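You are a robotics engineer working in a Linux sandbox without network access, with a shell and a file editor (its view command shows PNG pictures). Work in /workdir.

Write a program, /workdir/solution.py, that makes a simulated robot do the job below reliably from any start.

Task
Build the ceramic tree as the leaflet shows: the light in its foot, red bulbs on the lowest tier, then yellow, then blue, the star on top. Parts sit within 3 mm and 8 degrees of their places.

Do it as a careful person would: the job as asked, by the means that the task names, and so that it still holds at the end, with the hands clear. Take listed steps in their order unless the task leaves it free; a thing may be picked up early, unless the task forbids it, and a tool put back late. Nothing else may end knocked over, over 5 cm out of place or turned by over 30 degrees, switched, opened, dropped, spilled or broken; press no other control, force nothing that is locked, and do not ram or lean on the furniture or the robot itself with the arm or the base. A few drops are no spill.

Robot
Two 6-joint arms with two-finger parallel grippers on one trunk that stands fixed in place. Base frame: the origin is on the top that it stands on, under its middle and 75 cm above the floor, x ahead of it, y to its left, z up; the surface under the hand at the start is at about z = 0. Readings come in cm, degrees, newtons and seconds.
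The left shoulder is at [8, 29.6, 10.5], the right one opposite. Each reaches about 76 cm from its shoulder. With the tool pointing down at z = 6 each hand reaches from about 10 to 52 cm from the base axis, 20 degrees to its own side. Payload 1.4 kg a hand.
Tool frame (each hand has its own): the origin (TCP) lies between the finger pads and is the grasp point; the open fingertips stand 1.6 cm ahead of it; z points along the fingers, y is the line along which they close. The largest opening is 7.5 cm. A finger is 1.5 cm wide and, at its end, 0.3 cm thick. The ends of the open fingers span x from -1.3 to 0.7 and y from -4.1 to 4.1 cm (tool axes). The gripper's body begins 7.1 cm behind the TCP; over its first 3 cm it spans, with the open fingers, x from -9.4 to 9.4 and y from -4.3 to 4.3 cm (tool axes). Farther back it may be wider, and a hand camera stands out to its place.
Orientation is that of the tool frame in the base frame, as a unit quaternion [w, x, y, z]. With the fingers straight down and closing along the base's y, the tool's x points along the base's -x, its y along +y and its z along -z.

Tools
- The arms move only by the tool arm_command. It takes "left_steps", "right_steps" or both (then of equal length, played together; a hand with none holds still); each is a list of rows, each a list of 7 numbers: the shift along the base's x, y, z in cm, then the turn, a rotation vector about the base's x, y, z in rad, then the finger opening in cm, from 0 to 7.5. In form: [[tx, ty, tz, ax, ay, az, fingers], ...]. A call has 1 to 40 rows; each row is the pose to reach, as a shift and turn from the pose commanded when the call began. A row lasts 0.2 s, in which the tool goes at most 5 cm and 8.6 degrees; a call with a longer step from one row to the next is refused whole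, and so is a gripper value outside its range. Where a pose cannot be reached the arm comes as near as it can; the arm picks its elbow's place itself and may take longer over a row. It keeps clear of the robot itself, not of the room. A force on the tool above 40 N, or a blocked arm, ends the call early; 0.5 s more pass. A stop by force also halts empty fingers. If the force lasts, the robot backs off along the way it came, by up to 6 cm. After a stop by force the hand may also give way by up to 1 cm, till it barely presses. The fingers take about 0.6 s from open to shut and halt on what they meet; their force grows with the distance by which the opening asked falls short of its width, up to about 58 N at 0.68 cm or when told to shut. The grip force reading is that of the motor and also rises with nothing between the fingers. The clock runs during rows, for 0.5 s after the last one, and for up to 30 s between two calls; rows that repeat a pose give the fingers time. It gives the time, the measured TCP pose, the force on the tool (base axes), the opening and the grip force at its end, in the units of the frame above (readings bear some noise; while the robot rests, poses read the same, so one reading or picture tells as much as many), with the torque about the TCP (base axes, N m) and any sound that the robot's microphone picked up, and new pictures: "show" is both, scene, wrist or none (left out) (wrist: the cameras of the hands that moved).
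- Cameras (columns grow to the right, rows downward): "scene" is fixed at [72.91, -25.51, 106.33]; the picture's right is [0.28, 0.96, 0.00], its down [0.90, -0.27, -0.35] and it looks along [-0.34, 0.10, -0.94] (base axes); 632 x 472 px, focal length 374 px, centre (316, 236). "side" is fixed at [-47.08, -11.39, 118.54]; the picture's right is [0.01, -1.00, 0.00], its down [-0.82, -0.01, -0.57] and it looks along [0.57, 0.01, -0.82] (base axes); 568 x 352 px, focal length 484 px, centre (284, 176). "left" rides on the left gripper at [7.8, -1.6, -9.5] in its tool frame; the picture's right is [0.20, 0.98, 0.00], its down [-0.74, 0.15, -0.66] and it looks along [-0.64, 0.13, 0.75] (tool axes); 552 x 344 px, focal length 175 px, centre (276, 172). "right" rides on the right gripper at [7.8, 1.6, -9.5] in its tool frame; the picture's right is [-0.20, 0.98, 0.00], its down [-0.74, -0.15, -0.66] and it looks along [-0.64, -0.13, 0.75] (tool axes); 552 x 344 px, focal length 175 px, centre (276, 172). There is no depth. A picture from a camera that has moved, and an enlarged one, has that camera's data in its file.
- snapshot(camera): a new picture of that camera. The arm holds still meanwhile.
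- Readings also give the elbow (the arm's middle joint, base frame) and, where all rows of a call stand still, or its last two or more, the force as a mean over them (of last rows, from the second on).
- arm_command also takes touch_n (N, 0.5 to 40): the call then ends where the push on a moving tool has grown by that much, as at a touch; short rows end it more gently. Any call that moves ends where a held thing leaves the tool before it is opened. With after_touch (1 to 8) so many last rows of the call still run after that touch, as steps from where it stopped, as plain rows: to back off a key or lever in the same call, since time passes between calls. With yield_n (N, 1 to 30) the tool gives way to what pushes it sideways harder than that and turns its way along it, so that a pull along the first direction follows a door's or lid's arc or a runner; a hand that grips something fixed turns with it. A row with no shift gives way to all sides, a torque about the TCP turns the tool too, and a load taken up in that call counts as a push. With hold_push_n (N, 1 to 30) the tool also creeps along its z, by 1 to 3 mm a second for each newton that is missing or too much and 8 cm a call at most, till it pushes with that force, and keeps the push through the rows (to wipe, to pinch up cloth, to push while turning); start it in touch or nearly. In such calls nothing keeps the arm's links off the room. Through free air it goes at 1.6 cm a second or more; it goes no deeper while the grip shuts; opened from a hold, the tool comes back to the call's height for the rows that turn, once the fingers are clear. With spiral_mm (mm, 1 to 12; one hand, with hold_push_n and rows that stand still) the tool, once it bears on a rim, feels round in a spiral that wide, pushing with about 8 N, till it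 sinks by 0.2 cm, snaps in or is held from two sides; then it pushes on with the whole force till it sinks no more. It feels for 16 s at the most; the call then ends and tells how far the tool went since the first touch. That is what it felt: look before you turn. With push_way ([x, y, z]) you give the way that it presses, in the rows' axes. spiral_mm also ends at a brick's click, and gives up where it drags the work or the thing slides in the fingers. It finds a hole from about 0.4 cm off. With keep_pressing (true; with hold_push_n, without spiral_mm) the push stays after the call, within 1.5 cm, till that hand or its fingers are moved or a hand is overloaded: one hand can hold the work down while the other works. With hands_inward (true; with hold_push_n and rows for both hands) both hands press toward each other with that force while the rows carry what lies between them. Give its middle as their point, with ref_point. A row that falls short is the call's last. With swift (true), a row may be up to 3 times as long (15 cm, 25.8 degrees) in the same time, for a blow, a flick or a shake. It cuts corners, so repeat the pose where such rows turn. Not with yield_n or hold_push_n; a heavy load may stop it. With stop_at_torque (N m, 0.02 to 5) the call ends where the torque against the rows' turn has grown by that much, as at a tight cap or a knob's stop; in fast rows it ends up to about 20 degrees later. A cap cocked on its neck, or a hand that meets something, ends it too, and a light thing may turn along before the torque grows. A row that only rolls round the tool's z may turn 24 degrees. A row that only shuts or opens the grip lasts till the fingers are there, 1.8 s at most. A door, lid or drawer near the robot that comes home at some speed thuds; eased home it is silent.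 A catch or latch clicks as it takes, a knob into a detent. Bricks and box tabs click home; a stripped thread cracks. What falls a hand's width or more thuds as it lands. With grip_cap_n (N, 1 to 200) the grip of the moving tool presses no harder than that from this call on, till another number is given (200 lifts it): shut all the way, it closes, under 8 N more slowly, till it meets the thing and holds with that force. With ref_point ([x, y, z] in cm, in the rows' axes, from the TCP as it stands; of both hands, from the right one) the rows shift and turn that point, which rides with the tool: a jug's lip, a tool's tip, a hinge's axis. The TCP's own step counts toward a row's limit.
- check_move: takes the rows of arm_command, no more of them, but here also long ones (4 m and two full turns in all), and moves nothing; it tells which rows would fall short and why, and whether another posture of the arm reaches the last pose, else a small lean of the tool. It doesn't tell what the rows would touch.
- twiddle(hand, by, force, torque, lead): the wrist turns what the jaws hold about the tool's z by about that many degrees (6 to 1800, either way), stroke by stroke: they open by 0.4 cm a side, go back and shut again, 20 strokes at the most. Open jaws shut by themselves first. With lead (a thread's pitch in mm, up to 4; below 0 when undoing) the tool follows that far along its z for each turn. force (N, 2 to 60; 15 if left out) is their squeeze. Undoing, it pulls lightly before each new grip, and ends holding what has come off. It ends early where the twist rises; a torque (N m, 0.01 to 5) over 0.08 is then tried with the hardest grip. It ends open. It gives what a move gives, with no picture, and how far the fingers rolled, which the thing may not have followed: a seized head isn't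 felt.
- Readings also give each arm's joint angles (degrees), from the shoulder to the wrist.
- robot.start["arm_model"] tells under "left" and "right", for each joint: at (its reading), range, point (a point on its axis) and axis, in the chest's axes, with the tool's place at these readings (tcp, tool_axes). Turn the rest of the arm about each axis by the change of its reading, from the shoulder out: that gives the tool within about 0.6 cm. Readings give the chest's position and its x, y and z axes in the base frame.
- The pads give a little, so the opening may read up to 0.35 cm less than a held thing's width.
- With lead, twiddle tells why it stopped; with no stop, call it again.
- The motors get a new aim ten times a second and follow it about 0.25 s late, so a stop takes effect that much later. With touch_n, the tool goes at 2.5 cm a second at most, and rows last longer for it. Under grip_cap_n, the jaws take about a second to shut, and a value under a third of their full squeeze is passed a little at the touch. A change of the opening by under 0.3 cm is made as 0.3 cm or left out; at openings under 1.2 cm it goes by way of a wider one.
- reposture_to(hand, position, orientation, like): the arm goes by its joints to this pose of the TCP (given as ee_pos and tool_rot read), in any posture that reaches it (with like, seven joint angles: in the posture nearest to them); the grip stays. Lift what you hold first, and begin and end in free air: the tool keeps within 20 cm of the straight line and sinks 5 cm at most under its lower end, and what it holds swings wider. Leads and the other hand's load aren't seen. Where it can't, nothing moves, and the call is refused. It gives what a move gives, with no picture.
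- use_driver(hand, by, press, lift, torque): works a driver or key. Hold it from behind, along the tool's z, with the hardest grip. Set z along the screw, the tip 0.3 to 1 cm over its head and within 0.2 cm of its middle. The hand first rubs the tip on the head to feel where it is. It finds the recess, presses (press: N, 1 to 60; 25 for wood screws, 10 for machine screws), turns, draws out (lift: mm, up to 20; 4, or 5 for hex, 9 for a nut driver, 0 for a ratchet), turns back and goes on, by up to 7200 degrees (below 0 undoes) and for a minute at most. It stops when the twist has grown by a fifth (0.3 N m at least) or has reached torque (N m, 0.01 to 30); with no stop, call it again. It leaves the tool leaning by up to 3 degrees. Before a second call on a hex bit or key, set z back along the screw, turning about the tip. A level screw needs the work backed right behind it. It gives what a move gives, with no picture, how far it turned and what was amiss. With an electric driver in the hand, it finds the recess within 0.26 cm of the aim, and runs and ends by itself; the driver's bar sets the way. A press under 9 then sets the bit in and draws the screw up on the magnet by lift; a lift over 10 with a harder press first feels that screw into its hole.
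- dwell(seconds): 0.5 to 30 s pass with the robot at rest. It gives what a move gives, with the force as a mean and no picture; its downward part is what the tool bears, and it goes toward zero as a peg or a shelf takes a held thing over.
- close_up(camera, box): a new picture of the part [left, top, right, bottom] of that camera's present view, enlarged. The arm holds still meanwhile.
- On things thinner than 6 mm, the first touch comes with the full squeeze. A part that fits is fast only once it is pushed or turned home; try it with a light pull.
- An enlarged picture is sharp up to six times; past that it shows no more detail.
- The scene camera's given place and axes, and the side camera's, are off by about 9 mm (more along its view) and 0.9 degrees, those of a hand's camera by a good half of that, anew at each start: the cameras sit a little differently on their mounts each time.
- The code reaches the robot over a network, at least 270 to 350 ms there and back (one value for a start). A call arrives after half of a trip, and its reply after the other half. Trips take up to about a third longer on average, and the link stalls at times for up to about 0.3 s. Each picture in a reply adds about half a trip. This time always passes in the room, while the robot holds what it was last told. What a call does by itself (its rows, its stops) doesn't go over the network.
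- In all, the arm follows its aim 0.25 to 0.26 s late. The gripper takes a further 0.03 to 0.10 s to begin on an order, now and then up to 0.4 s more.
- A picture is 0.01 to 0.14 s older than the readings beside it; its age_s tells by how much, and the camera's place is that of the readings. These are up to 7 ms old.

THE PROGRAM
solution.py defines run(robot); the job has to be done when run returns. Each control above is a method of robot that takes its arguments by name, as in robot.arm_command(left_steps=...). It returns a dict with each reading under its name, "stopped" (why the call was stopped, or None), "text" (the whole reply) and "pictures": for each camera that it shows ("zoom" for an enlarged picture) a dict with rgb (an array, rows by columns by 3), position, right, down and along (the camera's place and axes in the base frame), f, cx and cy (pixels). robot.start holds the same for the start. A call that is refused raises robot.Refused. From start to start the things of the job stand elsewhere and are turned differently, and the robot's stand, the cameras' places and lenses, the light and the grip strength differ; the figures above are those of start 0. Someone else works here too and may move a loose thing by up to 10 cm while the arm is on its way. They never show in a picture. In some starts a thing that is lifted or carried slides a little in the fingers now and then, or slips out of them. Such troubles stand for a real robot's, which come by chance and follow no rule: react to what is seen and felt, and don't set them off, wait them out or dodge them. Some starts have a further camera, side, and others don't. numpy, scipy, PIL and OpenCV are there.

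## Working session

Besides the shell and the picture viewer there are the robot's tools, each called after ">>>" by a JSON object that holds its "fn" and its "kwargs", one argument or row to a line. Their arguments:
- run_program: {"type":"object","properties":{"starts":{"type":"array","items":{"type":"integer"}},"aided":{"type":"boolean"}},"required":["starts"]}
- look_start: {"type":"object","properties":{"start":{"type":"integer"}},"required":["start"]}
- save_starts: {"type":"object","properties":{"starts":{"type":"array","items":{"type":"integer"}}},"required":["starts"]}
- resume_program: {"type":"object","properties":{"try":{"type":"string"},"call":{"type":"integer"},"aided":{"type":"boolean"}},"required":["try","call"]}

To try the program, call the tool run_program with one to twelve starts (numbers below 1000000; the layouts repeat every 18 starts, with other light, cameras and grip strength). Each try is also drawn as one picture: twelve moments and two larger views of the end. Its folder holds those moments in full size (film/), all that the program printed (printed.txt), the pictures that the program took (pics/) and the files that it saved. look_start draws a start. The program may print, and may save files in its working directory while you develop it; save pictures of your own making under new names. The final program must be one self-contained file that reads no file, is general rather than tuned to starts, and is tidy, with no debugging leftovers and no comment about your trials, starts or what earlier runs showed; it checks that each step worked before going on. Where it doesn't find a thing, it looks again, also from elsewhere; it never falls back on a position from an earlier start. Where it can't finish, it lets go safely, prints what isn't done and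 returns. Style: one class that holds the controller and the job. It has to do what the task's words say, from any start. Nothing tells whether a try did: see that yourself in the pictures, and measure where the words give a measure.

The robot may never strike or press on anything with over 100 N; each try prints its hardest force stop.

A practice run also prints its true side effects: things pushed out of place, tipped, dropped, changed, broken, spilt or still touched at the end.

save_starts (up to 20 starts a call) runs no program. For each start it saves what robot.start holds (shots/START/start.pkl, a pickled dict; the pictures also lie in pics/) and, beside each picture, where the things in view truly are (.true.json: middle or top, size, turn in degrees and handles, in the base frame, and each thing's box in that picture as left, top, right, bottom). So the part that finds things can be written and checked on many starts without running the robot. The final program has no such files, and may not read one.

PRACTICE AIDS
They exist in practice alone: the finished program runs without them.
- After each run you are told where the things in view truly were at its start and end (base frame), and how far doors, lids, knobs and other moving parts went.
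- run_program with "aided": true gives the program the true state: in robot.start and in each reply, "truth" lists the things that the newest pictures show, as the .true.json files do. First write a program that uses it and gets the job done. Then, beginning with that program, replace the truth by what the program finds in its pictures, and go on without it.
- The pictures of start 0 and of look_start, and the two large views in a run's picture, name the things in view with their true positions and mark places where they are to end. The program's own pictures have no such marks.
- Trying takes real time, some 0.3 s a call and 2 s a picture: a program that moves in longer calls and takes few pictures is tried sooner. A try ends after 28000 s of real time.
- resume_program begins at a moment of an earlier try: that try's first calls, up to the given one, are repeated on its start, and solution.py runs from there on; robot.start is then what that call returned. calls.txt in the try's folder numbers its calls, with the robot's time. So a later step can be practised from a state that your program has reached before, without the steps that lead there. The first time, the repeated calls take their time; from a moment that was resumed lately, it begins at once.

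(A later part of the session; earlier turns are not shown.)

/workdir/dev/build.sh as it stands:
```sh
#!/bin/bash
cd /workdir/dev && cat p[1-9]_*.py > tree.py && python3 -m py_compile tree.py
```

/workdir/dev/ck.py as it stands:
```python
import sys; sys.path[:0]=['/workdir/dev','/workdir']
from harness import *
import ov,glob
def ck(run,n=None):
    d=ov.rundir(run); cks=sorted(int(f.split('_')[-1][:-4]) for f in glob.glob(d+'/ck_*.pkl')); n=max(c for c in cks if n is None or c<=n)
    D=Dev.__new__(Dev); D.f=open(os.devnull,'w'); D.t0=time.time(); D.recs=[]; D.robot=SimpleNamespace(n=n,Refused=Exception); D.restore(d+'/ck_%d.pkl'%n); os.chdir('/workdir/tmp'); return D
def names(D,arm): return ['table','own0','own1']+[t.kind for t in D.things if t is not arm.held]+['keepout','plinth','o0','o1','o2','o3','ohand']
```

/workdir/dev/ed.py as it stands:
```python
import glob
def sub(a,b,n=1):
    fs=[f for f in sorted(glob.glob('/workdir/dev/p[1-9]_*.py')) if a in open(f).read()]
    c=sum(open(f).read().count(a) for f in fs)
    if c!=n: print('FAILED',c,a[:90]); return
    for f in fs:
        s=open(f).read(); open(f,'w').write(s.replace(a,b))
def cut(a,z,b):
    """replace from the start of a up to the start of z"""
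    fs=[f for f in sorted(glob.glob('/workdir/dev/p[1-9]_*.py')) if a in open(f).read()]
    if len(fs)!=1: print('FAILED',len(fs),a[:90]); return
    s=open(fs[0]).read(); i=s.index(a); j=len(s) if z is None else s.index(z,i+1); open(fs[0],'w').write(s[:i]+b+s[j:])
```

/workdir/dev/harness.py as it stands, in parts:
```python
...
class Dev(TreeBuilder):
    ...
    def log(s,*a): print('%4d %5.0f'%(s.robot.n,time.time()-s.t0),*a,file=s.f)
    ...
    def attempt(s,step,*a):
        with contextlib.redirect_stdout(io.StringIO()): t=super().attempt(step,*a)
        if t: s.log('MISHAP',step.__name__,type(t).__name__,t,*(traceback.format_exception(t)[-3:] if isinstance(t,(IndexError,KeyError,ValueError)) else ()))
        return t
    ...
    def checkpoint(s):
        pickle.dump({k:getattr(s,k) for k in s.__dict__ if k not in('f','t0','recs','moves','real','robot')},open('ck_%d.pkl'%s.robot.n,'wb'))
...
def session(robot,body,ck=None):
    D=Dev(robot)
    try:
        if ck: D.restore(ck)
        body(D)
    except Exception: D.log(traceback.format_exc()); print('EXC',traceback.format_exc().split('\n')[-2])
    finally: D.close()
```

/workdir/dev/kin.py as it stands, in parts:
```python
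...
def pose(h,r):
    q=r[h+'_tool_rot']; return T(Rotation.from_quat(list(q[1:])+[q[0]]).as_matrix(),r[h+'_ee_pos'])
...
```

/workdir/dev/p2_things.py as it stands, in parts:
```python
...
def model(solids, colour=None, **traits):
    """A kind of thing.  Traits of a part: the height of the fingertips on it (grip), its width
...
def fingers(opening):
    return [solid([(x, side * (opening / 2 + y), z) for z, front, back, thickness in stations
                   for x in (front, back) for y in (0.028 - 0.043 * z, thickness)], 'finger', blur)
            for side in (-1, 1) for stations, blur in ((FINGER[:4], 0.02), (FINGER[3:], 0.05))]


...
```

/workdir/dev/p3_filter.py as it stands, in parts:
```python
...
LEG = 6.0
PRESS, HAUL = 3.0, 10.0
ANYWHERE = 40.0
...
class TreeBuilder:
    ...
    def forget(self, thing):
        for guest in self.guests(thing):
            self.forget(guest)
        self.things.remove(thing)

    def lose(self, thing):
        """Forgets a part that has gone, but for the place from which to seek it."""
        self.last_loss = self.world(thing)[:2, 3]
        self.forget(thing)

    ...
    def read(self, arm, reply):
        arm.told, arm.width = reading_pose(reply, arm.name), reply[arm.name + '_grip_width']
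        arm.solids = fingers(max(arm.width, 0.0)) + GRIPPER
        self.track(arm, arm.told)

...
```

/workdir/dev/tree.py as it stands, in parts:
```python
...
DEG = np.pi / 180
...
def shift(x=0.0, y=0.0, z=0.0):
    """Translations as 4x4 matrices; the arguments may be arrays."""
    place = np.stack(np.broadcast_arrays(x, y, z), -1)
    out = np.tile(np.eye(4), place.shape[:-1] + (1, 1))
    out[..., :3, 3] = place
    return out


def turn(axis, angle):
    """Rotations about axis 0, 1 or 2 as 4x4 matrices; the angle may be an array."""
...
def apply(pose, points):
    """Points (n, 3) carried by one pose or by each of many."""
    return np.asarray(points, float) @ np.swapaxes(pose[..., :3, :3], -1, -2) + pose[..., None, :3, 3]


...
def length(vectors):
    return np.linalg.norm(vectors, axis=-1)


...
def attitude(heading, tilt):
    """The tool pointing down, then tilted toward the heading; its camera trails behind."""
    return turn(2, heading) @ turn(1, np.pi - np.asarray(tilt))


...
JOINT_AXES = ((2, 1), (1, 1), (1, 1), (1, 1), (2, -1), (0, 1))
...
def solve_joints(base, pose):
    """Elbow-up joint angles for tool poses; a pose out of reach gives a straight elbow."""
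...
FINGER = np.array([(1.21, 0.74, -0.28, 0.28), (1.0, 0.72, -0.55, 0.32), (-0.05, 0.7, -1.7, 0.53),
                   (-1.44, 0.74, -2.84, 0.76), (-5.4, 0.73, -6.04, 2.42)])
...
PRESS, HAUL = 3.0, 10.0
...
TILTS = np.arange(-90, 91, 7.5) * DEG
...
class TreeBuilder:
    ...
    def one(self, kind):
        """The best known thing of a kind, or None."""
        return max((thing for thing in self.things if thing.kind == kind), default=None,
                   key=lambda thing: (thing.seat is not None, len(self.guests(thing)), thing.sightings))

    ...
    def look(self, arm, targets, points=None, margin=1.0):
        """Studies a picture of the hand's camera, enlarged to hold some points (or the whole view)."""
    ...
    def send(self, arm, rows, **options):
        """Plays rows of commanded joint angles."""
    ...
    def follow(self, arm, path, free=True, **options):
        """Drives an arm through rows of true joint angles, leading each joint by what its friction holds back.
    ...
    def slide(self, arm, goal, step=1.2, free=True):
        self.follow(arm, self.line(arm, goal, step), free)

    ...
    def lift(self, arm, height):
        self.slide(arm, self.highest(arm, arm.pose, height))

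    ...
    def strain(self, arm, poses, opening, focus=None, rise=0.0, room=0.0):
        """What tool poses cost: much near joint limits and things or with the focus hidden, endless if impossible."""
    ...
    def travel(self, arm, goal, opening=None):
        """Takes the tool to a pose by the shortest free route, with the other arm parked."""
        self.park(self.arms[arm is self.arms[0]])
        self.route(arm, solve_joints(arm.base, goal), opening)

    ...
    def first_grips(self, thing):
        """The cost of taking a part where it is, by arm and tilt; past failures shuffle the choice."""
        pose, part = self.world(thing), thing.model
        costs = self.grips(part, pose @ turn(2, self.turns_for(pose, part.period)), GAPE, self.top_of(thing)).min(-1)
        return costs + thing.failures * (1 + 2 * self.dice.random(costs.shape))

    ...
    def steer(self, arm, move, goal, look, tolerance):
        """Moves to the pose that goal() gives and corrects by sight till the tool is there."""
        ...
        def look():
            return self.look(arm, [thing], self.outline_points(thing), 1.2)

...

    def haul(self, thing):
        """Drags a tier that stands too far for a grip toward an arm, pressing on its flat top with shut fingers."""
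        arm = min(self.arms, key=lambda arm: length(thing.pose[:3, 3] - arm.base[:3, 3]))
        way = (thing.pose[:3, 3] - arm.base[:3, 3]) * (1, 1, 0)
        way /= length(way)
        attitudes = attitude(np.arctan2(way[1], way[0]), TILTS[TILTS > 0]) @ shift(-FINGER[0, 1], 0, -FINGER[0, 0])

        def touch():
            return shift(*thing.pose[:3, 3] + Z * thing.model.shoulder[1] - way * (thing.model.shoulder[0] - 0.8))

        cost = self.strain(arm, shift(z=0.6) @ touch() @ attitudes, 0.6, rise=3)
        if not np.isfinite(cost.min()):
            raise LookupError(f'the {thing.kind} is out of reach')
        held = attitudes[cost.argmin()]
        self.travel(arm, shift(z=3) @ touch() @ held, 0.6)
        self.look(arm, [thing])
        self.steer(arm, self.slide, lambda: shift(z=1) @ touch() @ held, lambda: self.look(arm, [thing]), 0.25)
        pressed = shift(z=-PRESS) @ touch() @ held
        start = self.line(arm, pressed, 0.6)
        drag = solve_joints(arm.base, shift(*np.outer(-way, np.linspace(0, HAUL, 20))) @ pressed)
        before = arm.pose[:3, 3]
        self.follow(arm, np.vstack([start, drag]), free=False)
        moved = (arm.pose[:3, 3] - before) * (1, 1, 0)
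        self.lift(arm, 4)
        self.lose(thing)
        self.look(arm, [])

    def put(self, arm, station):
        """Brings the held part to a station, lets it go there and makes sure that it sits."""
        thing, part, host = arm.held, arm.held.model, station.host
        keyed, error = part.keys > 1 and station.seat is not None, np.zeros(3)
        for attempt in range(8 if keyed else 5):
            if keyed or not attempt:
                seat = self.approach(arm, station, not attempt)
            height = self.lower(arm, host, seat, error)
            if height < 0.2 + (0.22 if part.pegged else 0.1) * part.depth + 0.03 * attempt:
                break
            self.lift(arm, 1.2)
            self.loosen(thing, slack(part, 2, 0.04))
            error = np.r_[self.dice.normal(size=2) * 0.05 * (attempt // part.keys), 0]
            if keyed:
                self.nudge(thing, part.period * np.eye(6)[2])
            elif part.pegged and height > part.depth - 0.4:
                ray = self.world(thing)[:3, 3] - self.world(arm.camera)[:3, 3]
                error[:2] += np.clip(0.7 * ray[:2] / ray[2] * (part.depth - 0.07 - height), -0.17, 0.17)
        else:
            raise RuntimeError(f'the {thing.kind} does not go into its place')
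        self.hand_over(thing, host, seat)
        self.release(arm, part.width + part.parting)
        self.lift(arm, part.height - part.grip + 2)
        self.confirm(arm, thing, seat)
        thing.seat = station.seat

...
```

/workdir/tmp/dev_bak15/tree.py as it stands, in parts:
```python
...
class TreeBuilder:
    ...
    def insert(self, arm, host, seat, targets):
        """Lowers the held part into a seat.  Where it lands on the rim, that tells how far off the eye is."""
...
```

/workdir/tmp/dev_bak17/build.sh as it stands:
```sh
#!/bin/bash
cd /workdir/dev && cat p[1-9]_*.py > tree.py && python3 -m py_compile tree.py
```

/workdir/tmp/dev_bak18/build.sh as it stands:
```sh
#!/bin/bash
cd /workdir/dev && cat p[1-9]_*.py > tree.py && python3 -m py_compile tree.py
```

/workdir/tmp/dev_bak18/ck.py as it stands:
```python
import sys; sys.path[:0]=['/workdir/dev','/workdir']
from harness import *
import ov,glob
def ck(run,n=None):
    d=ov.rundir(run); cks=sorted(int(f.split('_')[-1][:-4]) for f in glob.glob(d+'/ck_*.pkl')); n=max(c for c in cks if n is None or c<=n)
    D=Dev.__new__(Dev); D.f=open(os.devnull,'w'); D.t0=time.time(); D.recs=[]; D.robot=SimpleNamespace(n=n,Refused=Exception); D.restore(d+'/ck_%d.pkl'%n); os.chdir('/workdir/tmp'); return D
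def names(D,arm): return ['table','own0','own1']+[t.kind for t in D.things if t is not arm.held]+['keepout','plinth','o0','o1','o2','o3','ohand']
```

View /workdir/runs/020_start5/film.png

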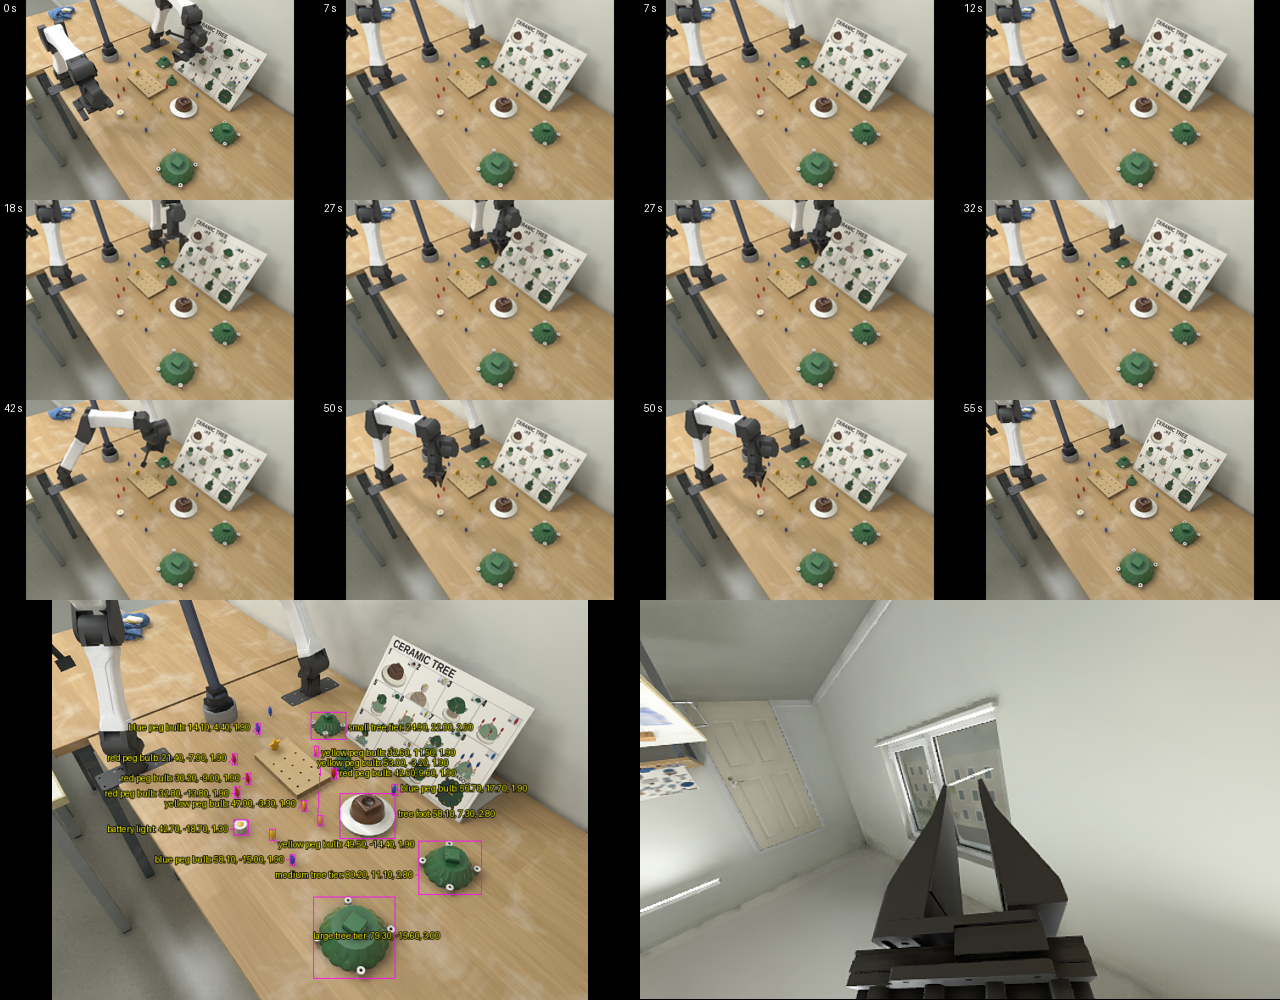

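```bash
cd /workdir/dev; export OMP_NUM_THREADS=1 OPENBLAS_NUM_THREADS=1; python3 - <<'E'
from ed import *
cut("    def haul(self, thing):","    def put(self, arm, station):",'''    def haul(self, thing):
        """Drags a tier that stands too far for a grip toward an arm, pressing on its flat top with shut fingers."""
        arm = min(self.arms, key=lambda arm: length(thing.pose[:3, 3] - arm.base[:3, 3]))
        way = (thing.pose[:3, 3] - arm.base[:3, 3]) * (1, 1, 0)
        way /= length(way)
        holds = attitude(np.arctan2(way[1], way[0]), TILTS[TILTS > 30 * DEG, None]) @ turn(2, np.arange(-7, 8) * 15 * DEG)
        holds = holds.reshape(-1, 4, 4)
        tips = apply(holds, [(x, y * FINGER[0, 3], FINGER[0, 0]) for x in FINGER[0, 1:3] for y in (-1, 1)])
        holds = shift(*-tips.mean(1).T[:2], -tips[..., 2].min(1)) @ holds

        def touch():
            return shift(*thing.pose[:3, 3] + Z * thing.model.shoulder[1] - way * (thing.model.shoulder[0] - 0.8))

        cost = self.strain(arm, shift(z=0.6) @ touch() @ holds, 0.0, rise=3)
        for pulled in (HAUL / 2, HAUL):
            cost += self.strain(arm, shift(*Z * 0.6 - way * pulled) @ touch() @ holds, 0.0)
        if not np.isfinite(cost.min()):
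            raise LookupError(f'the {thing.kind} is out of reach')
        hold = holds[cost.argmin()]
        self.travel(arm, shift(z=3) @ touch() @ hold, 0.0)
        self.look(arm, [thing])
        self.steer(arm, self.slide, lambda: shift(z=1) @ touch() @ hold, lambda: self.look(arm, [thing]), 0.25)
        pressed = shift(z=-PRESS) @ touch() @ hold
        self.slide(arm, pressed, 0.6, free=False)
        self.look(arm, [thing])
        drag = solve_joints(arm.base, shift(*np.outer(-way, np.linspace(0, HAUL, 15))) @ pressed)
        self.follow(arm, drag, free=False)
        self.lift(arm, 4)
        self.lose(thing)
        self.look(arm, [])

''')
sub("PRESS, HAUL = 3.0, 10.0","PRESS, HAUL = 3.0, 6.0")
E
bash build.sh; cd ..; cat > tmp/h1.py <<'E'
import sys; sys.path.insert(0,'/workdir/dev')
from ck import *
for run in ('20:5','20:6'):
    D=ck(run)
    for k in ('large tier','medium tier'):
        thing=D.one(k)
        if k[0]=='m': D.forget(D.one('foot'))
        arm = min(D.arms, key=lambda arm: length(thing.pose[:3, 3] - arm.base[:3, 3]))
        way = (thing.pose[:3, 3] - arm.base[:3, 3]) * (1, 1, 0); dist=length(way); way/=dist
        print(run,k,arm.name,thing.pose[:3,3],'D %.1f'%dist)
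        T=TILTS[TILTS > 30 * DEG]
        holds = attitude(np.arctan2(way[1], way[0]), T[:, None]) @ turn(2, np.arange(-7, 8) * 15 * DEG)
        holds = holds.reshape(-1, 4, 4)
        tips = apply(holds, [(x, y * FINGER[0, 3], FINGER[0, 0]) for x in FINGER[0, 1:3] for y in (-1, 1)])
        holds = shift(*-tips.mean(1).T[:2], -tips[..., 2].min(1)) @ holds
        touch=shift(*thing.pose[:3, 3] + Z * thing.model.shoulder[1] - way * (thing.model.shoulder[0] - 0.8))
        cost = D.strain(arm, shift(z=0.6) @ touch @ holds, 0.0, rise=3)
        for pulled in (HAUL / 2, HAUL):
            cost += D.strain(arm, shift(*Z * 0.6 - way * pulled) @ touch @ holds, 0.0)
        print(np.c_[T/DEG,cost.reshape(len(T),-1)].round(0))
E
python3 tmp/h1.py
```

```text
20:5 large tier right [ 79.47 -15.89  -0.  ] D 74.5
[[38. inf inf inf inf inf inf inf inf inf inf inf inf inf inf inf]
 [45. inf inf inf inf inf inf inf inf inf inf inf inf inf inf inf]
 [52.  7.  6. inf inf inf inf inf inf inf inf inf inf inf  6.  7.]
 [60.  8.  7.  6.  6.  6.  7.  8.  9. inf inf  7.  6.  6.  6.  7.]
 [68. 10.  7.  7.  7.  8. inf inf inf inf inf inf  7.  7.  7.  8.]
 [75. inf inf  8.  9. inf inf inf inf inf inf inf  7.  7.  8. 11.]
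 [82. inf inf inf inf inf inf inf inf inf inf inf  9.  8.  9. inf]
 [90. inf inf inf inf inf inf inf inf inf inf inf inf inf inf inf]]
20:5 medium tier left [80.5  11.13  0.  ] D 77.0
[[38. inf inf inf inf inf inf inf inf inf inf inf inf inf inf inf]
 [45. inf inf inf inf inf inf inf inf inf inf inf inf inf inf inf]
 [52. inf inf inf inf inf inf inf inf inf inf inf inf inf inf inf]
 [60.  9. inf inf inf inf inf inf inf inf inf inf inf inf inf  8.]
 [68. 10.  8.  8.  7.  8. inf inf inf inf inf 11.  8.  8.  8.  9.]
 [75. inf 10.  8.  7.  8. inf inf inf inf inf inf 17. 12.  9. inf]
 [82. inf inf 14.  9. inf inf inf inf inf inf inf inf inf inf inf]
 [90. inf inf inf inf inf inf inf inf inf inf inf inf inf inf inf]]
20:6 large tier right [78.65 -9.32  0.  ] D 75.2
[[38. inf inf inf inf inf inf inf inf inf inf inf inf inf inf inf]
 [45. inf inf inf inf inf inf inf inf inf inf inf inf inf inf inf]
 [52.  7.  7. inf inf inf inf inf inf inf inf inf inf inf  7.  7.]
 [60.  8.  7.  6.  6.  7. inf inf inf inf inf  7.  6.  6.  7.  7.]
 [68. 10.  7.  7.  7.  7. 13. inf inf inf inf  7.  7.  7.  7.  9.]
 [75. inf 11.  8.  9. inf inf inf inf inf inf  9.  7.  7.  8. 14.]
 [82. inf inf inf inf inf inf inf inf inf inf inf  9.  9. 10. inf]
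 [90. inf inf inf inf inf inf inf inf inf inf inf inf 12. inf inf]]
20:6 medium tier left [67.77 13.39 -0.  ] D 63.6
[[38.  6.  5.  5.  4.  5.  5.  5.  6.  5.  5.  5.  5.  5.  5.  5.]
 [45.  7.  6.  5.  5.  5.  5.  5.  5.  5.  5.  5.  5.  5.  5.  6.]
 [52. inf inf  6.  5.  5. inf inf  6.  5.  5.  6.  6.  6.  6.  7.]
 [60. inf inf 10.  6.  7. inf inf  8.  7.  7. 10. inf inf  8.  8.]
 [68. inf inf inf  8. inf inf inf inf inf 22. inf inf inf inf inf]
 [75. inf inf inf 10. inf inf inf inf inf inf inf inf inf inf inf]
 [82. inf inf inf inf inf inf inf inf inf inf inf inf inf inf inf]
 [90. inf inf inf inf inf inf inf inf inf inf inf inf inf inf inf]]
```

```bash
cd /workdir; cat > solution.py <<'E'
import sys; sys.path.insert(0,'/workdir/dev')
from harness import *
def body(D):
    D.attempt(D.explore); D.checkpoint()
    for k in ('large tier','medium tier'):
        t=D.one(k); D.log('GRIPS',k,D.first_grips(t).min(1))
        if not np.isfinite(D.first_grips(t).min()): D.attempt(D.haul,t); D.attempt(D.recover)
    for a in D.arms: D.attempt(D.park,a)
def run(robot): session(robot,body)
E
```

```text
(no output)
```

>>> {"fn": "run_program", "kwargs": {
  "starts": [5,6]
}}

```text
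start 5: the program ran to its end; ended at 102 s after 62 calls; force stops 0; side effects: none; picture: runs/021_start5/film.png
truly, at the start (base frame, cm): tree foot middle [58.1, 7.3, 2.8], turned 82.0 degrees; battery light middle [42.7, -18.7, 1.3], turned 138.0 degrees; large tree tier middle [79.3, -15.6, 3.0], turned 14.0 degrees; red peg bulb middle [32.8, -13.8, 1.9], turned -128.0 degrees; red peg bulb middle [21.4, -7.9, 1.9], turned -111.0 degrees; red peg bulb middle [30.2, -9.0, 1.9], turned 7.0 degrees; red peg bulb middle [42.6, 9.6, 1.9], turned 137.0 degrees; medium tree tier middle [80.2, 11.1, 2.8], turned 131.0 degrees; yellow peg bulb middle [32.6, 11.5, 1.9], turned -29.0 degrees; yellow peg bulb middle [49.5, -14.4, 1.9], turned 44.0 degrees; yellow peg bulb middle [53.0, -3.2, 1.9], turned 25.0 degrees; yellow peg bulb middle [47.0, -3.3, 1.9], turned -171.0 degrees; small tree tier middle [24.9, 22.0, 2.6], turned -92.0 degrees; blue peg bulb middle [56.7, 17.7, 1.9], turned -151.0 degrees; blue peg bulb middle [58.1, -15.0, 1.9], turned -67.0 degrees; blue peg bulb middle [14.1, 4.4, 1.9], turned -134.0 degrees
truly, at the end (base frame, cm): tree foot middle [58.1, 7.3, 2.8], turned 82.0 degrees; battery light middle [42.7, -18.7, 1.3], turned 138.0 degrees; large tree tier middle [79.1, -15.6, 3.0], turned 13.0 degrees; red peg bulb middle [32.8, -13.8, 1.9], turned -128.0 degrees; red peg bulb middle [21.4, -7.9, 1.9], turned -111.0 degrees; red peg bulb middle [30.2, -9.0, 1.9], turned 7.0 degrees; red peg bulb middle [42.6, 9.6, 1.9], turned 137.0 degrees; medium tree tier middle [80.0, 11.1, 2.8], turned 131.0 degrees; yellow peg bulb middle [32.6, 11.5, 1.9], turned -29.0 degrees; yellow peg bulb middle [49.5, -14.4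, 1.9], turned 44.0 degrees; yellow peg bulb middle [53.0, -3.2, 1.9], turned 25.0 degrees; yellow peg bulb middle [47.0, -3.3, 1.9], turned -171.0 degrees; small tree tier middle [24.9, 22.0, 2.6], turned -92.0 degrees; blue peg bulb middle [56.7, 17.7, 1.9], turned -151.0 degrees; blue peg bulb middle [58.1, -15.0, 1.9], turned -67.0 degrees; blue peg bulb middle [14.1, 4.4, 1.9], turned -134.0 degrees

start 6: the program ran to its end; ended at 83 s after 47 calls; force stops 0; side effects: none; picture: runs/021_start6/film.png
truly, at the start (base frame, cm): tree foot middle [53.1, -1.0, 2.8], turned -3.0 degrees; battery light middle [59.9, -12.9, 1.3], turned 119.0 degrees; large tree tier middle [80.0, -9.6, 3.0], turned 14.0 degrees; red peg bulb middle [9.3, -7.4, 1.9], turned 73.0 degrees; red peg bulb middle [31.3, 12.0, 1.9], turned -124.0 degrees; red peg bulb middle [9.8, 15.5, 1.9], turned 26.0 degrees; red peg bulb middle [25.8, 24.5, 1.9], turned -60.0 degrees; medium tree tier middle [69.1, 13.0, 2.8], turned -8.0 degrees; yellow peg bulb middle [31.9, 18.4, 1.9], turned -119.0 degrees; yellow peg bulb middle [65.6, -0.6, 1.9], turned -155.0 degrees; yellow peg bulb middle [29.1, -5.8, 1.9], turned 104.0 degrees; yellow peg bulb middle [16.1, 13.2, 1.9], turned -24.0 degrees; small tree tier middle [28.8, -12.8, 2.6], turned 92.0 degrees; blue peg bulb middle [49.6, -15.5, 1.9], turned -127.0 degrees; blue peg bulb middle [58.2, 8.9, 1.9], turned 84.0 degrees; blue peg bulb middle [26.3, 16.9, 1.9], turned -166.0 degrees
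truly, at the end (base frame, cm): tree foot middle [53.8, -6.4, 2.8], turned -3.0 degrees; battery light middle [59.9, -12.9, 1.3], turned 119.0 degrees; large tree tier middle [79.9, -9.5, 3.0], turned 13.0 degrees; red peg bulb middle [9.3, -7.4, 1.9], turned 73.0 degrees; red peg bulb middle [31.3, 12.0, 1.9], turned -124.0 degrees; red peg bulb middle [9.8, 15.5, 1.9], turned 26.0 degrees; red peg bulb middle [25.8, 24.5, 1.9], turned -60.0 degrees; medium tree tier middle [69.1, 13.0, 2.8], turned -8.0 degrees; yellow peg bulb middle [31.9, 18.4, 1.9], turned -119.0 degrees; yellow peg bulb middle [65.6, -0.6, 1.9], turned -155.0 degrees; yellow peg bulb middle [29.1, -5.8, 1.9], turned 104.0 degrees; yellow peg bulb middle [16.1, 13.2, 1.9], turned -24.0 degrees; small tree tier middle [28.8, -12.8, 2.6], turned 92.0 degrees; blue peg bulb middle [49.6, -15.5, 1.9], turned -127.0 degrees; blue peg bulb middle [58.2, 8.9, 1.9], turned 84.0 degrees; blue peg bulb middle [26.3, 16.9, 1.9], turned -166.0 degrees
```

```bash
cd /workdir; sed -n '/GRIPS large/,/ light \[/p' runs/021_start5/dbg.txt | cut -c1-220 | head -50;  sed -n '/GRIPS large/,/ light \[/p' runs/021_start6/dbg.txt | cut -c1-220 | head -22
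```

```text
  34    54 GRIPS large tier [inf inf]
  35    56   route right [ 75.2 -17.1   8.9] [ 7. 62. 43. 14. -3. 58.] miss [ 0.24 -0.1   0.32]
  36    57   pic right f174 large:0.80/9 0.1s
  37    58   slide [-0.81 -0.29 -2.32] miss [ 0.    0.06 -0.64] F [4. 0. 1.] w 0.0
  38    60   pic right f174 large:0.80/5 0.1s
  39    61   slide [-0.09 -0.18  0.92] miss [-0.11  0.01 -0.52] F [3. 1. 0.] w 0.0
  40    62   pic right f174 large:0.80/2 0.1s
  41    63   slide [0.05 0.01 0.59] miss [ 0.04 -0.13 -0.04] F [5. 1. 1.] w 0.0
  42    64   pic right f174 large:0.79/1 0.0s
  43    67   slide [-0.03  0.08 -3.92] miss [0.67 0.04 2.8 ] F [ 2. -0.  2.] w 0.0
  44    69   pic right f174 large:0.75/3 0.0s
  45    73   haul [-6.57 -1.17 -2.92] miss [-0.02  0.08  0.3 ] F [ 3. -0. -1.] w 0.0
  46    74   slide [-0.  0.  4.] miss [0.04 0.02 0.27] F [-2.  0. -1.] w 0.0
  47    75   pic right f174 !medium:0.16/1 0.1s
  47    75 GRIPS medium tier [inf inf]
  48    78   route right [ 25.8 -46.8  41.6] [-41. -24.  72.  66.  -1.  -0.] miss [-0.29  0.09  1.  ]
  49    83   route left [76.5 12.1  7.9] [-10.  69.  41.   4.   4. -74.] miss [ 0.2  -0.09  0.06]
  50    85   pic left f174 medium:0.93/3 0.0s
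  51    86   slide [-0.35 -0.03 -1.76] miss [ 0.01  0.05 -0.46] F [ 3. -1.  0.] w 0.0
  52    87   pic left f174 medium:0.86/2 0.0s
  53    88   slide [-0.06 -0.04  0.65] miss [-0.12  0.17 -0.75] F [ 6. -0. -1.] w 0.0
  54    89   pic left f174 medium:0.84/1 0.0s
  55    90   slide [ 0.12 -0.07  0.92] miss [0.06 0.07 0.24] F [ 5. -0. -1.] w 0.0
  56    92   pic left f174 medium:0.91/1 0.0s
  57    94   slide [-0.1  -0.08 -4.17] miss [ 0.24 -0.17  2.84] F [-0.  0.  2.] w 0.0
  58    95   pic left f174 medium:0.82/1 0.0s
  59   100   haul [-6.11  1.57 -2.93] miss [0.56 0.08 1.64] F [ 4. -2.  0.] w 0.0
  60   102   slide [0. 0. 4.] miss [-0.17 -0.09 -0.19] F [ 0.  0. -1.] w 0.0
  61   103   pic left f174 !small:0.13/7 0.1s
  62   106   route left [30.5 34.8 41.8] [ 12. -24.  71.  66.   2.   0.] miss [-0.06  0.26  1.13]
  62   106     leaflet [51.45 23.71  0.01] yaw 90 tilt 0.2 seen 0 sd [1.53 0.79 0.71]
  62   106     small tier [24.17 22.17  0.  ] yaw -3 tilt 0.0 seen 5 sd [0.42 0.43 0.38]
  62   106     tip [39.61 15.05  0.  ] yaw 0 tilt 0.0 seen 12 sd [0.49 0.41 0.4 ]
  62   106     foot [57.47  7.31 -0.01] yaw -0 tilt 0.0 seen 11 sd [32.14  0.4   0.44]
  62   106     light [ 42.05 -18.82   0.02] yaw 0 tilt 0.0 seen 9 sd [0.1  0.39 0.4 ]
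  36    59 GRIPS large tier [inf inf]
  38    66   route right [ 74.2 -10.9   8.2] [12. 66. 36. 19. -3. 58.] miss [-0.13 -0.18 -0.34]
  39    67   pic right f174 large:0.83/3 0.1s
  40    68   slide [ 0.24  0.07 -1.57] miss [0.18 0.04 0.01] F [5. 1. 0.] w 0.0
  41    69   pic right f174 large:0.82/1 0.0s
  42    73   slide [-0.06  0.   -3.67] miss [1.2  0.28 2.89] F [4. 1. 2.] w 0.0
  43    74   pic right f174 large:0.84/2 0.0s
  44    78   haul [-6.94 -1.74 -2.87] miss [ 0.21  0.08 -0.22] F [ 3.  1. -2.] w 0.0
  45    80   slide [0. 0. 4.] miss [ 0.07  0.06 -0.4 ] F [-0.  1. -2.] w 0.0
  46    81   pic right f174 light:0.90/9 !medium:0.20/8 0.1s
  46    81 GRIPS medium tier [2.44  inf]
  47    85   route right [ 25.8 -46.9  41.1] [-41. -24.  73.  66.  -1.  -0.] miss [ 0.01 -0.15  0.81]
  47    85     leaflet [52.95 23.58  0.02] yaw 89 tilt 0.2 seen 0 sd [1.62 0.79 0.64]
  47    85     small tier [ 27.32 -12.61   0.  ] yaw 2 tilt 0.0 seen 7 sd [0.37 0.39 0.39]
  47    85     tip [43.65 14.77  0.  ] yaw -6 tilt 0.0 seen 9 sd [0.57 0.43 0.42]
  47    85     star [23.66  3.32  0.69] yaw 90 tilt 0.1 seen 10 sd [0.71 0.4  0.4 ]
  47    85     yellow bulb [30.37 18.87 -0.  ] yaw 0 tilt 0.1 seen 6 sd [0.1  0.44 0.42]
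  47    85     yellow bulb [14.45 13.59 -0.  ] yaw 0 tilt 0.2 seen 7 sd [0.1  0.43 0.41]
  47    85     red bulb [29.79 12.42 -0.  ] yaw 0 tilt 0.1 seen 6 sd [0.1  0.42 0.41]
  47    85     red bulb [24.25 24.98  0.  ] yaw 0 tilt 0.1 seen 6 sd [0.1  0.46 0.42]
  47    85     red bulb [ 7.61 -7.15 -0.  ] yaw 0 tilt 0.1 seen 3 sd [0.1  0.41 0.4 ]
  47    85     blue bulb [33.26 10.11  0.59] yaw -88 tilt 90.4 seen 6 sd [4.97 0.07 0.41]
```

View /workdir/runs/021_start5/film.png

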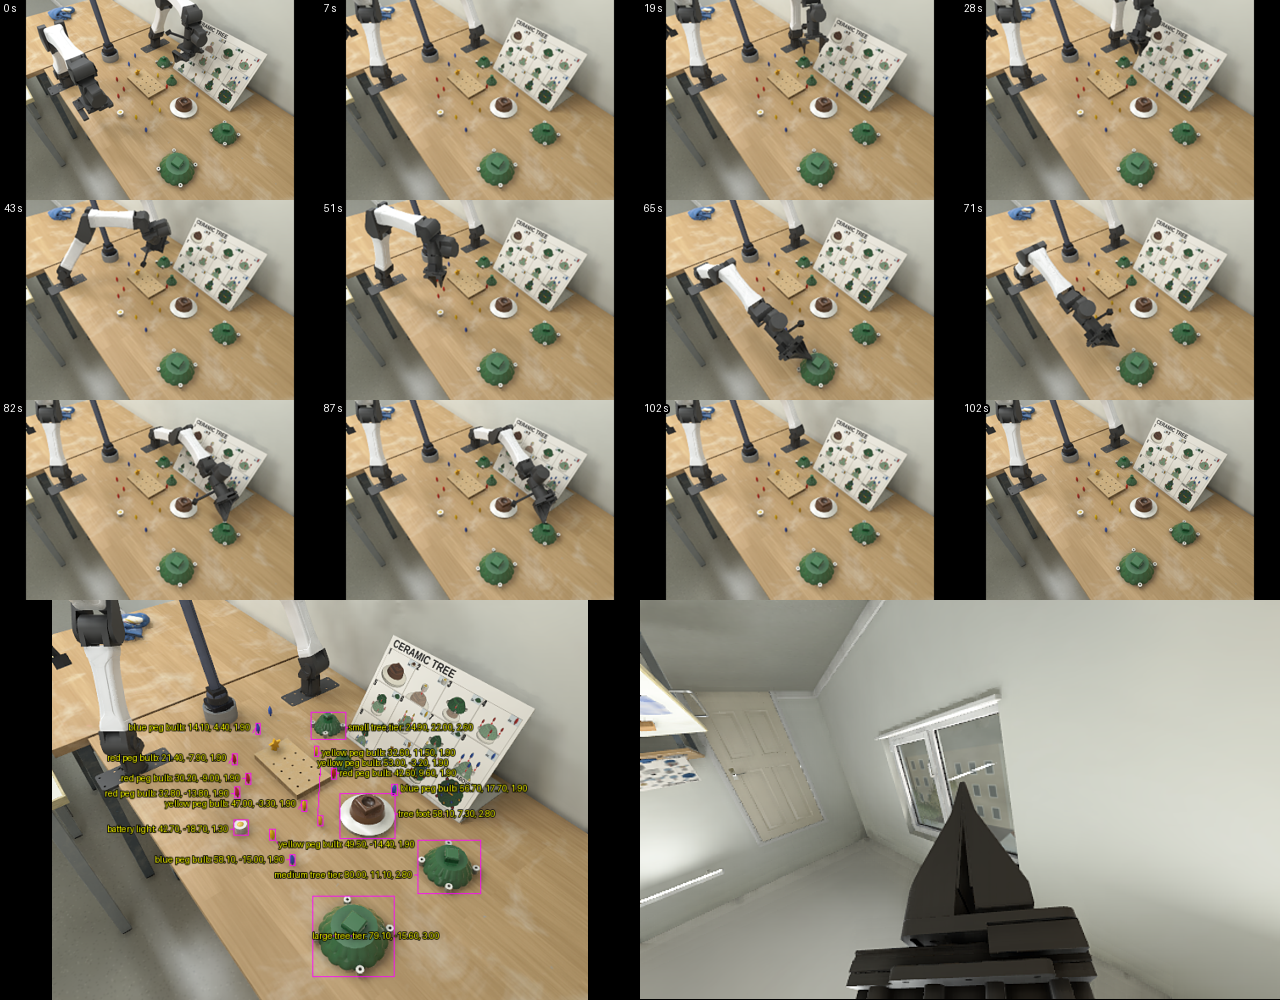

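```bash
cd /workdir; cat > solution.py <<'E'
import sys; sys.path.insert(0,'/workdir/dev')
from harness import *
def body(self):
    thing=self.one('large tier')
    arm = min(self.arms, key=lambda arm: length(thing.pose[:3, 3] - arm.base[:3, 3]))
    way = (thing.pose[:3, 3] - arm.base[:3, 3]) * (1, 1, 0)
    way /= length(way)
    hold = attitude(np.arctan2(way[1], way[0]), 60*DEG) @ turn(2, 60 * DEG)
    tips = apply(hold, [(x, y * FINGER[0, 3], FINGER[0, 0]) for x in FINGER[0, 1:3] for y in (-1, 1)])
    hold = shift(*-tips.mean(0)[:2], -tips[..., 2].min()) @ hold
    def touch():
        return shift(*thing.pose[:3, 3] + Z * thing.model.shoulder[1] - way * (thing.model.shoulder[0] - 1.3))
    self.travel(arm, shift(z=3) @ touch() @ hold, 0.0)
    self.look(arm, [thing])
    self.steer(arm, self.slide, lambda: shift(z=1) @ touch() @ hold, lambda: self.look(arm, [thing]), 0.25)
    self.slide(arm, touch() @ hold, 0.6, free=False)
    def lever():
        return np.array([sign*np.cross(f[:3,axis], arm.pose[:3,3]-f[:3,3])[2] for f,(axis,sign) in zip(arm.frames,JOINT_AXES)])
    kp=np.array([80,80,80,10,10,10.])
    q0=arm.command.copy(); r0=arm.reading.copy(); L=lever()/100
    self.log('lever',L,'cmd-read',(q0-r0)/DEG)
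    for F in (2,4,6,8):
        self.send(arm,(q0-F*L/kp)[None]); r=self.robot.dwell(seconds=0.5); self.read(arm,r)
        self.log('F',F,'cmd-read',(arm.command-arm.reading)/DEG,'read-r0',(arm.reading-r0)/DEG,r[arm.name+'_contact_force'],arm.pose[:3,3])
    drag = solve_joints(arm.base, shift(*np.outer(-way, np.linspace(0, 3, 8))) @ touch() @ hold)
    self.send(arm,drag+r0-drag[0]-8*L/kp)
    self.log('cmd-read',(arm.command-arm.reading)/DEG,self.robot.lastmove[arm.name+'_contact_force'],arm.pose[:3,3])
    self.robot.snapshot(camera='scene'); self.robot.snapshot(camera=arm.name)
    self.send(arm,arm.reading[None])
    self.lift(arm,4)
def run(robot): session(robot,body,'/workdir/runs/021_start5/ck_34.pkl')
E
```

```text
(no output)
```

>>> {"fn": "resume_program", "kwargs": {
  "try": "021_start5",
  "call": 34
}}

```text
start 5: the program ran to its end; ended at 72 s after 16 calls; force stops 0; side effects: none; picture: runs/022_start5/film.png
truly, at the start (base frame, cm): tree foot middle [58.1, 7.3, 2.8], turned 82.0 degrees; battery light middle [42.7, -18.7, 1.3], turned 138.0 degrees; large tree tier middle [79.3, -15.6, 3.0], turned 14.0 degrees; red peg bulb middle [32.8, -13.8, 1.9], turned -128.0 degrees; red peg bulb middle [21.4, -7.9, 1.9], turned -111.0 degrees; red peg bulb middle [30.2, -9.0, 1.9], turned 7.0 degrees; red peg bulb middle [42.6, 9.6, 1.9], turned 137.0 degrees; medium tree tier middle [80.2, 11.1, 2.8], turned 131.0 degrees; yellow peg bulb middle [32.6, 11.5, 1.9], turned -29.0 degrees; yellow peg bulb middle [49.5, -14.4, 1.9], turned 44.0 degrees; yellow peg bulb middle [53.0, -3.2, 1.9], turned 25.0 degrees; yellow peg bulb middle [47.0, -3.3, 1.9], turned -171.0 degrees; small tree tier middle [24.9, 22.0, 2.6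], turned -92.0 degrees; blue peg bulb middle [56.7, 17.7, 1.9], turned -151.0 degrees; blue peg bulb middle [58.1, -15.0, 1.9], turned -67.0 degrees; blue peg bulb middle [14.1, 4.4, 1.9], turned -134.0 degrees
truly, at the end (base frame, cm): tree foot middle [58.1, 7.3, 2.8], turned 82.0 degrees; battery light middle [42.7, -18.7, 1.3], turned 138.0 degrees; large tree tier middle [79.3, -15.6, 3.0], turned 14.0 degrees; red peg bulb middle [32.8, -13.8, 1.9], turned -128.0 degrees; red peg bulb middle [21.4, -7.9, 1.9], turned -111.0 degrees; red peg bulb middle [30.2, -9.0, 1.9], turned 7.0 degrees; red peg bulb middle [42.6, 9.6, 1.9], turned 137.0 degrees; medium tree tier middle [80.2, 11.1, 2.8], turned 131.0 degrees; yellow peg bulb middle [32.6, 11.5, 1.9], turned -29.0 degrees; yellow peg bulb middle [49.5, -14.4, 1.9], turned 44.0 degrees; yellow peg bulb middle [53.0, -3.2, 1.9], turned 25.0 degrees; yellow peg bulb middle [47.0, -3.3, 1.9], turned -171.0 degrees; small tree tier middle [24.9, 22.0, 2.6], turned -92.0 degrees; blue peg bulb middle [56.7, 17.7, 1.9], turned -151.0 degrees; blue peg bulb middle [58.1, -15.0, 1.9], turned -67.0 degrees; blue peg bulb middle [14.1, 4.4, 1.9], turned -134.0 degrees
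EXC RuntimeError: the right arm was stopped: stopped in row 1 (right hand): the arm was blocked (hand on something outside); the commanded pose is now the measured one
```

```bash
cd /workdir; head -26 runs/022_start5/dbg.txt | cut -c1-220
```

```text
  35     3   route right [ 75.6 -17.1   8.2] [ 7. 65. 40. 16. -3. 59.] miss [ 0.1  -0.16 -0.31]
  36     4   pic right f174 large:0.81/10 0.1s
  37     6   slide [-0.7  -0.26 -1.97] miss [-0.03  0.05 -0.28] F [5. 1. 0.] w 0.0
  38     7   pic right f174 large:0.79/4 0.1s
  39     8   slide [-0.01 -0.11  0.6 ] miss [ 0.03  0.05 -0.3 ] F [ 5.  1. -0.] w 0.0
  40     9   pic right f174 large:0.78/3 0.1s
  41    10   slide [-0.06  0.05  0.47] miss [ 0.07 -0.02  0.02] F [ 0.  0. -1.] w 0.0
  42    11   pic right f174 large:0.82/1 0.1s
  43    12   slide [-0.08  0.   -0.97] miss [0.02 0.23 0.24] F [3. 0. 0.] w 0.0
  43    12 lever [ 0.   -0.67 -0.44 -0.19 -0.02  0.03] cmd-read [-0.01  0.39  0.87 -0.62  0.18  0.3 ]
  45    16 F 2 cmd-read [-0.03  1.35  0.41  3.14  0.34 -0.26] read-r0 [ 0.02 -0.    1.09 -1.53  0.11  0.19] [3.1, 0.0, 2.2] [ 74.82 -16.61   5.48]
  47    20 F 4 cmd-read [-0.03  2.29  0.83  5.5   0.64 -0.53] read-r0 [ 0.01  0.02  1.31 -1.66  0.08  0.08] [0.7, -0.1, 3.5] [ 74.78 -16.62   5.32]
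  49    24 F 6 cmd-read [-0.01  3.23  1.31  7.75  0.95 -0.98] read-r0 [-0.01  0.05  1.46 -1.68  0.05  0.15] [3.9, 0.1, 5.6] [ 74.74 -16.63   5.2 ]
  50    27    TEXT stops so far: 1
  50    27    TEXT stopped in row 1 (right hand): the arm was blocked (hand on something outside); the commanded pose is now the measured one
  50    27 Traceback (most recent call last):
  File "/workdir/dev/harness.py", line 99, in session
    body(D)
    ~~~~^^^
  File "solution.py", line 23, in body
    self.send(arm,(q0-F*L/kp)[None]); r=self.robot.dwell(seconds=0.5); self.read(arm,r)
    ~~~~~~~~~^^^^^^^^^^^^^^^^^^^^^^^
  File "/workdir/dev/tree.py", line 1157, in send
    raise RuntimeError(f"the {arm.name} arm was stopped: {reply['stopped']}")
RuntimeError: the right arm was stopped: stopped in row 1 (right hand): the arm was blocked (hand on something outside); the commanded pose is now the measured one
```

```bash
cd /workdir; sed -i 's/for F in (2,4,6,8):/for F in (3,6):/; s/-8\*L\/kp/-6*L\/kp/' solution.py
```

```text
(no output)
```

>>> {"fn": "resume_program", "kwargs": {
  "try": "021_start5",
  "call": 34
}}

```text
start 5: the program ran to its end; ended at 73 s after 16 calls; force stops 0; side effects: none; picture: runs/023_start5/film.png
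truly, at the start (base frame, cm): tree foot middle [58.1, 7.3, 2.8], turned 82.0 degrees; battery light middle [42.7, -18.7, 1.3], turned 138.0 degrees; large tree tier middle [79.3, -15.6, 3.0], turned 14.0 degrees; red peg bulb middle [32.8, -13.8, 1.9], turned -128.0 degrees; red peg bulb middle [21.4, -7.9, 1.9], turned -111.0 degrees; red peg bulb middle [30.2, -9.0, 1.9], turned 7.0 degrees; red peg bulb middle [42.6, 9.6, 1.9], turned 137.0 degrees; medium tree tier middle [80.2, 11.1, 2.8], turned 131.0 degrees; yellow peg bulb middle [32.6, 11.5, 1.9], turned -29.0 degrees; yellow peg bulb middle [49.5, -14.4, 1.9], turned 44.0 degrees; yellow peg bulb middle [53.0, -3.2, 1.9], turned 25.0 degrees; yellow peg bulb middle [47.0, -3.3, 1.9], turned -171.0 degrees; small tree tier middle [24.9, 22.0, 2.6], turned -92.0 degrees; blue peg bulb middle [56.7, 17.7, 1.9], turned -151.0 degrees; blue peg bulb middle [58.1, -15.0, 1.9], turned -67.0 degrees; blue peg bulb middle [14.1, 4.4, 1.9], turned -134.0 degrees
truly, at the end (base frame, cm): tree foot middle [58.1, 7.3, 2.8], turned 82.0 degrees; battery light middle [42.7, -18.7, 1.3], turned 138.0 degrees; large tree tier middle [79.2, -15.6, 3.0], turned 14.0 degrees; red peg bulb middle [32.8, -13.8, 1.9], turned -128.0 degrees; red peg bulb middle [21.4, -7.9, 1.9], turned -111.0 degrees; red peg bulb middle [30.2, -9.0, 1.9], turned 7.0 degrees; red peg bulb middle [42.6, 9.6, 1.9], turned 137.0 degrees; medium tree tier middle [80.2, 11.1, 2.8], turned 131.0 degrees; yellow peg bulb middle [32.6, 11.5, 1.9], turned -29.0 degrees; yellow peg bulb middle [49.5, -14.4, 1.9], turned 44.0 degrees; yellow peg bulb middle [53.0, -3.2, 1.9], turned 25.0 degrees; yellow peg bulb middle [47.0, -3.3, 1.9], turned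 -171.0 degrees; small tree tier middle [24.9, 22.0, 2.6], turned -92.0 degrees; blue peg bulb middle [56.7, 17.7, 1.9], turned -151.0 degrees; blue peg bulb middle [58.1, -15.0, 1.9], turned -67.0 degrees; blue peg bulb middle [14.1, 4.4, 1.9], turned -134.0 degrees
```

```bash
cd /workdir; sed -n '10,20p' runs/023_start5/dbg.txt | cut -c1-220; ls runs/023_start5/pics
```

```text
  45    16 F 6 cmd-read [-0.1   2.56  1.76  6.77  0.97 -0.7 ] read-r0 [-0.16  0.15  0.26  0.05 -0.18 -0.17] [1.4, 0.9, 4.1] [ 74.74 -17.03   5.26]
  46    18 cmd-read [-0.05  0.84  0.53  3.47  0.34 -0.61] [4.6, 1.4, 0.7] [ 70.28 -17.75   1.33]
  50    22   slide [-0.  0.  4.] miss [ 0.1  -0.15  0.32] F [ 1.  1. -1.] w 0.0
  50    22     leaflet [51.54 23.71  0.02] yaw 90 tilt 0.2 seen 0 sd [1.53 0.8  0.72]
  50    22     small tier [24.19 22.18  0.  ] yaw -3 tilt 0.0 seen 5 sd [0.43 0.44 0.39]
  50    22     tip [39.65 15.04  0.  ] yaw 0 tilt 0.0 seen 12 sd [0.49 0.43 0.4 ]
  50    22     foot [57.56  7.28 -0.01] yaw 0 tilt 0.0 seen 11 sd [32.14  0.41  0.45]
  50    22     light [ 42.08 -18.88   0.02] yaw 0 tilt 0.0 seen 9 sd [0.1  0.4  0.41]
  50    22     star [24.45  3.06  0.69] yaw 90 tilt 0.4 seen 7 sd [0.98 0.39 0.41]
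  50    22     yellow bulb [ 48.92 -14.58  -0.  ] yaw 0 tilt 0.2 seen 7 sd [0.1  0.4  0.42]
  50    22     yellow bulb [46.35 -3.39 -0.  ] yaw -0 tilt 0.1 seen 7 sd [0.1  0.4  0.42]
043_right.json
043_right.png
045_right.json
045_right.png
048_right.json
048_right.png
050_right.json
050_right.png
059_scene.json
059_scene.png
060_right.json
060_right.png
```

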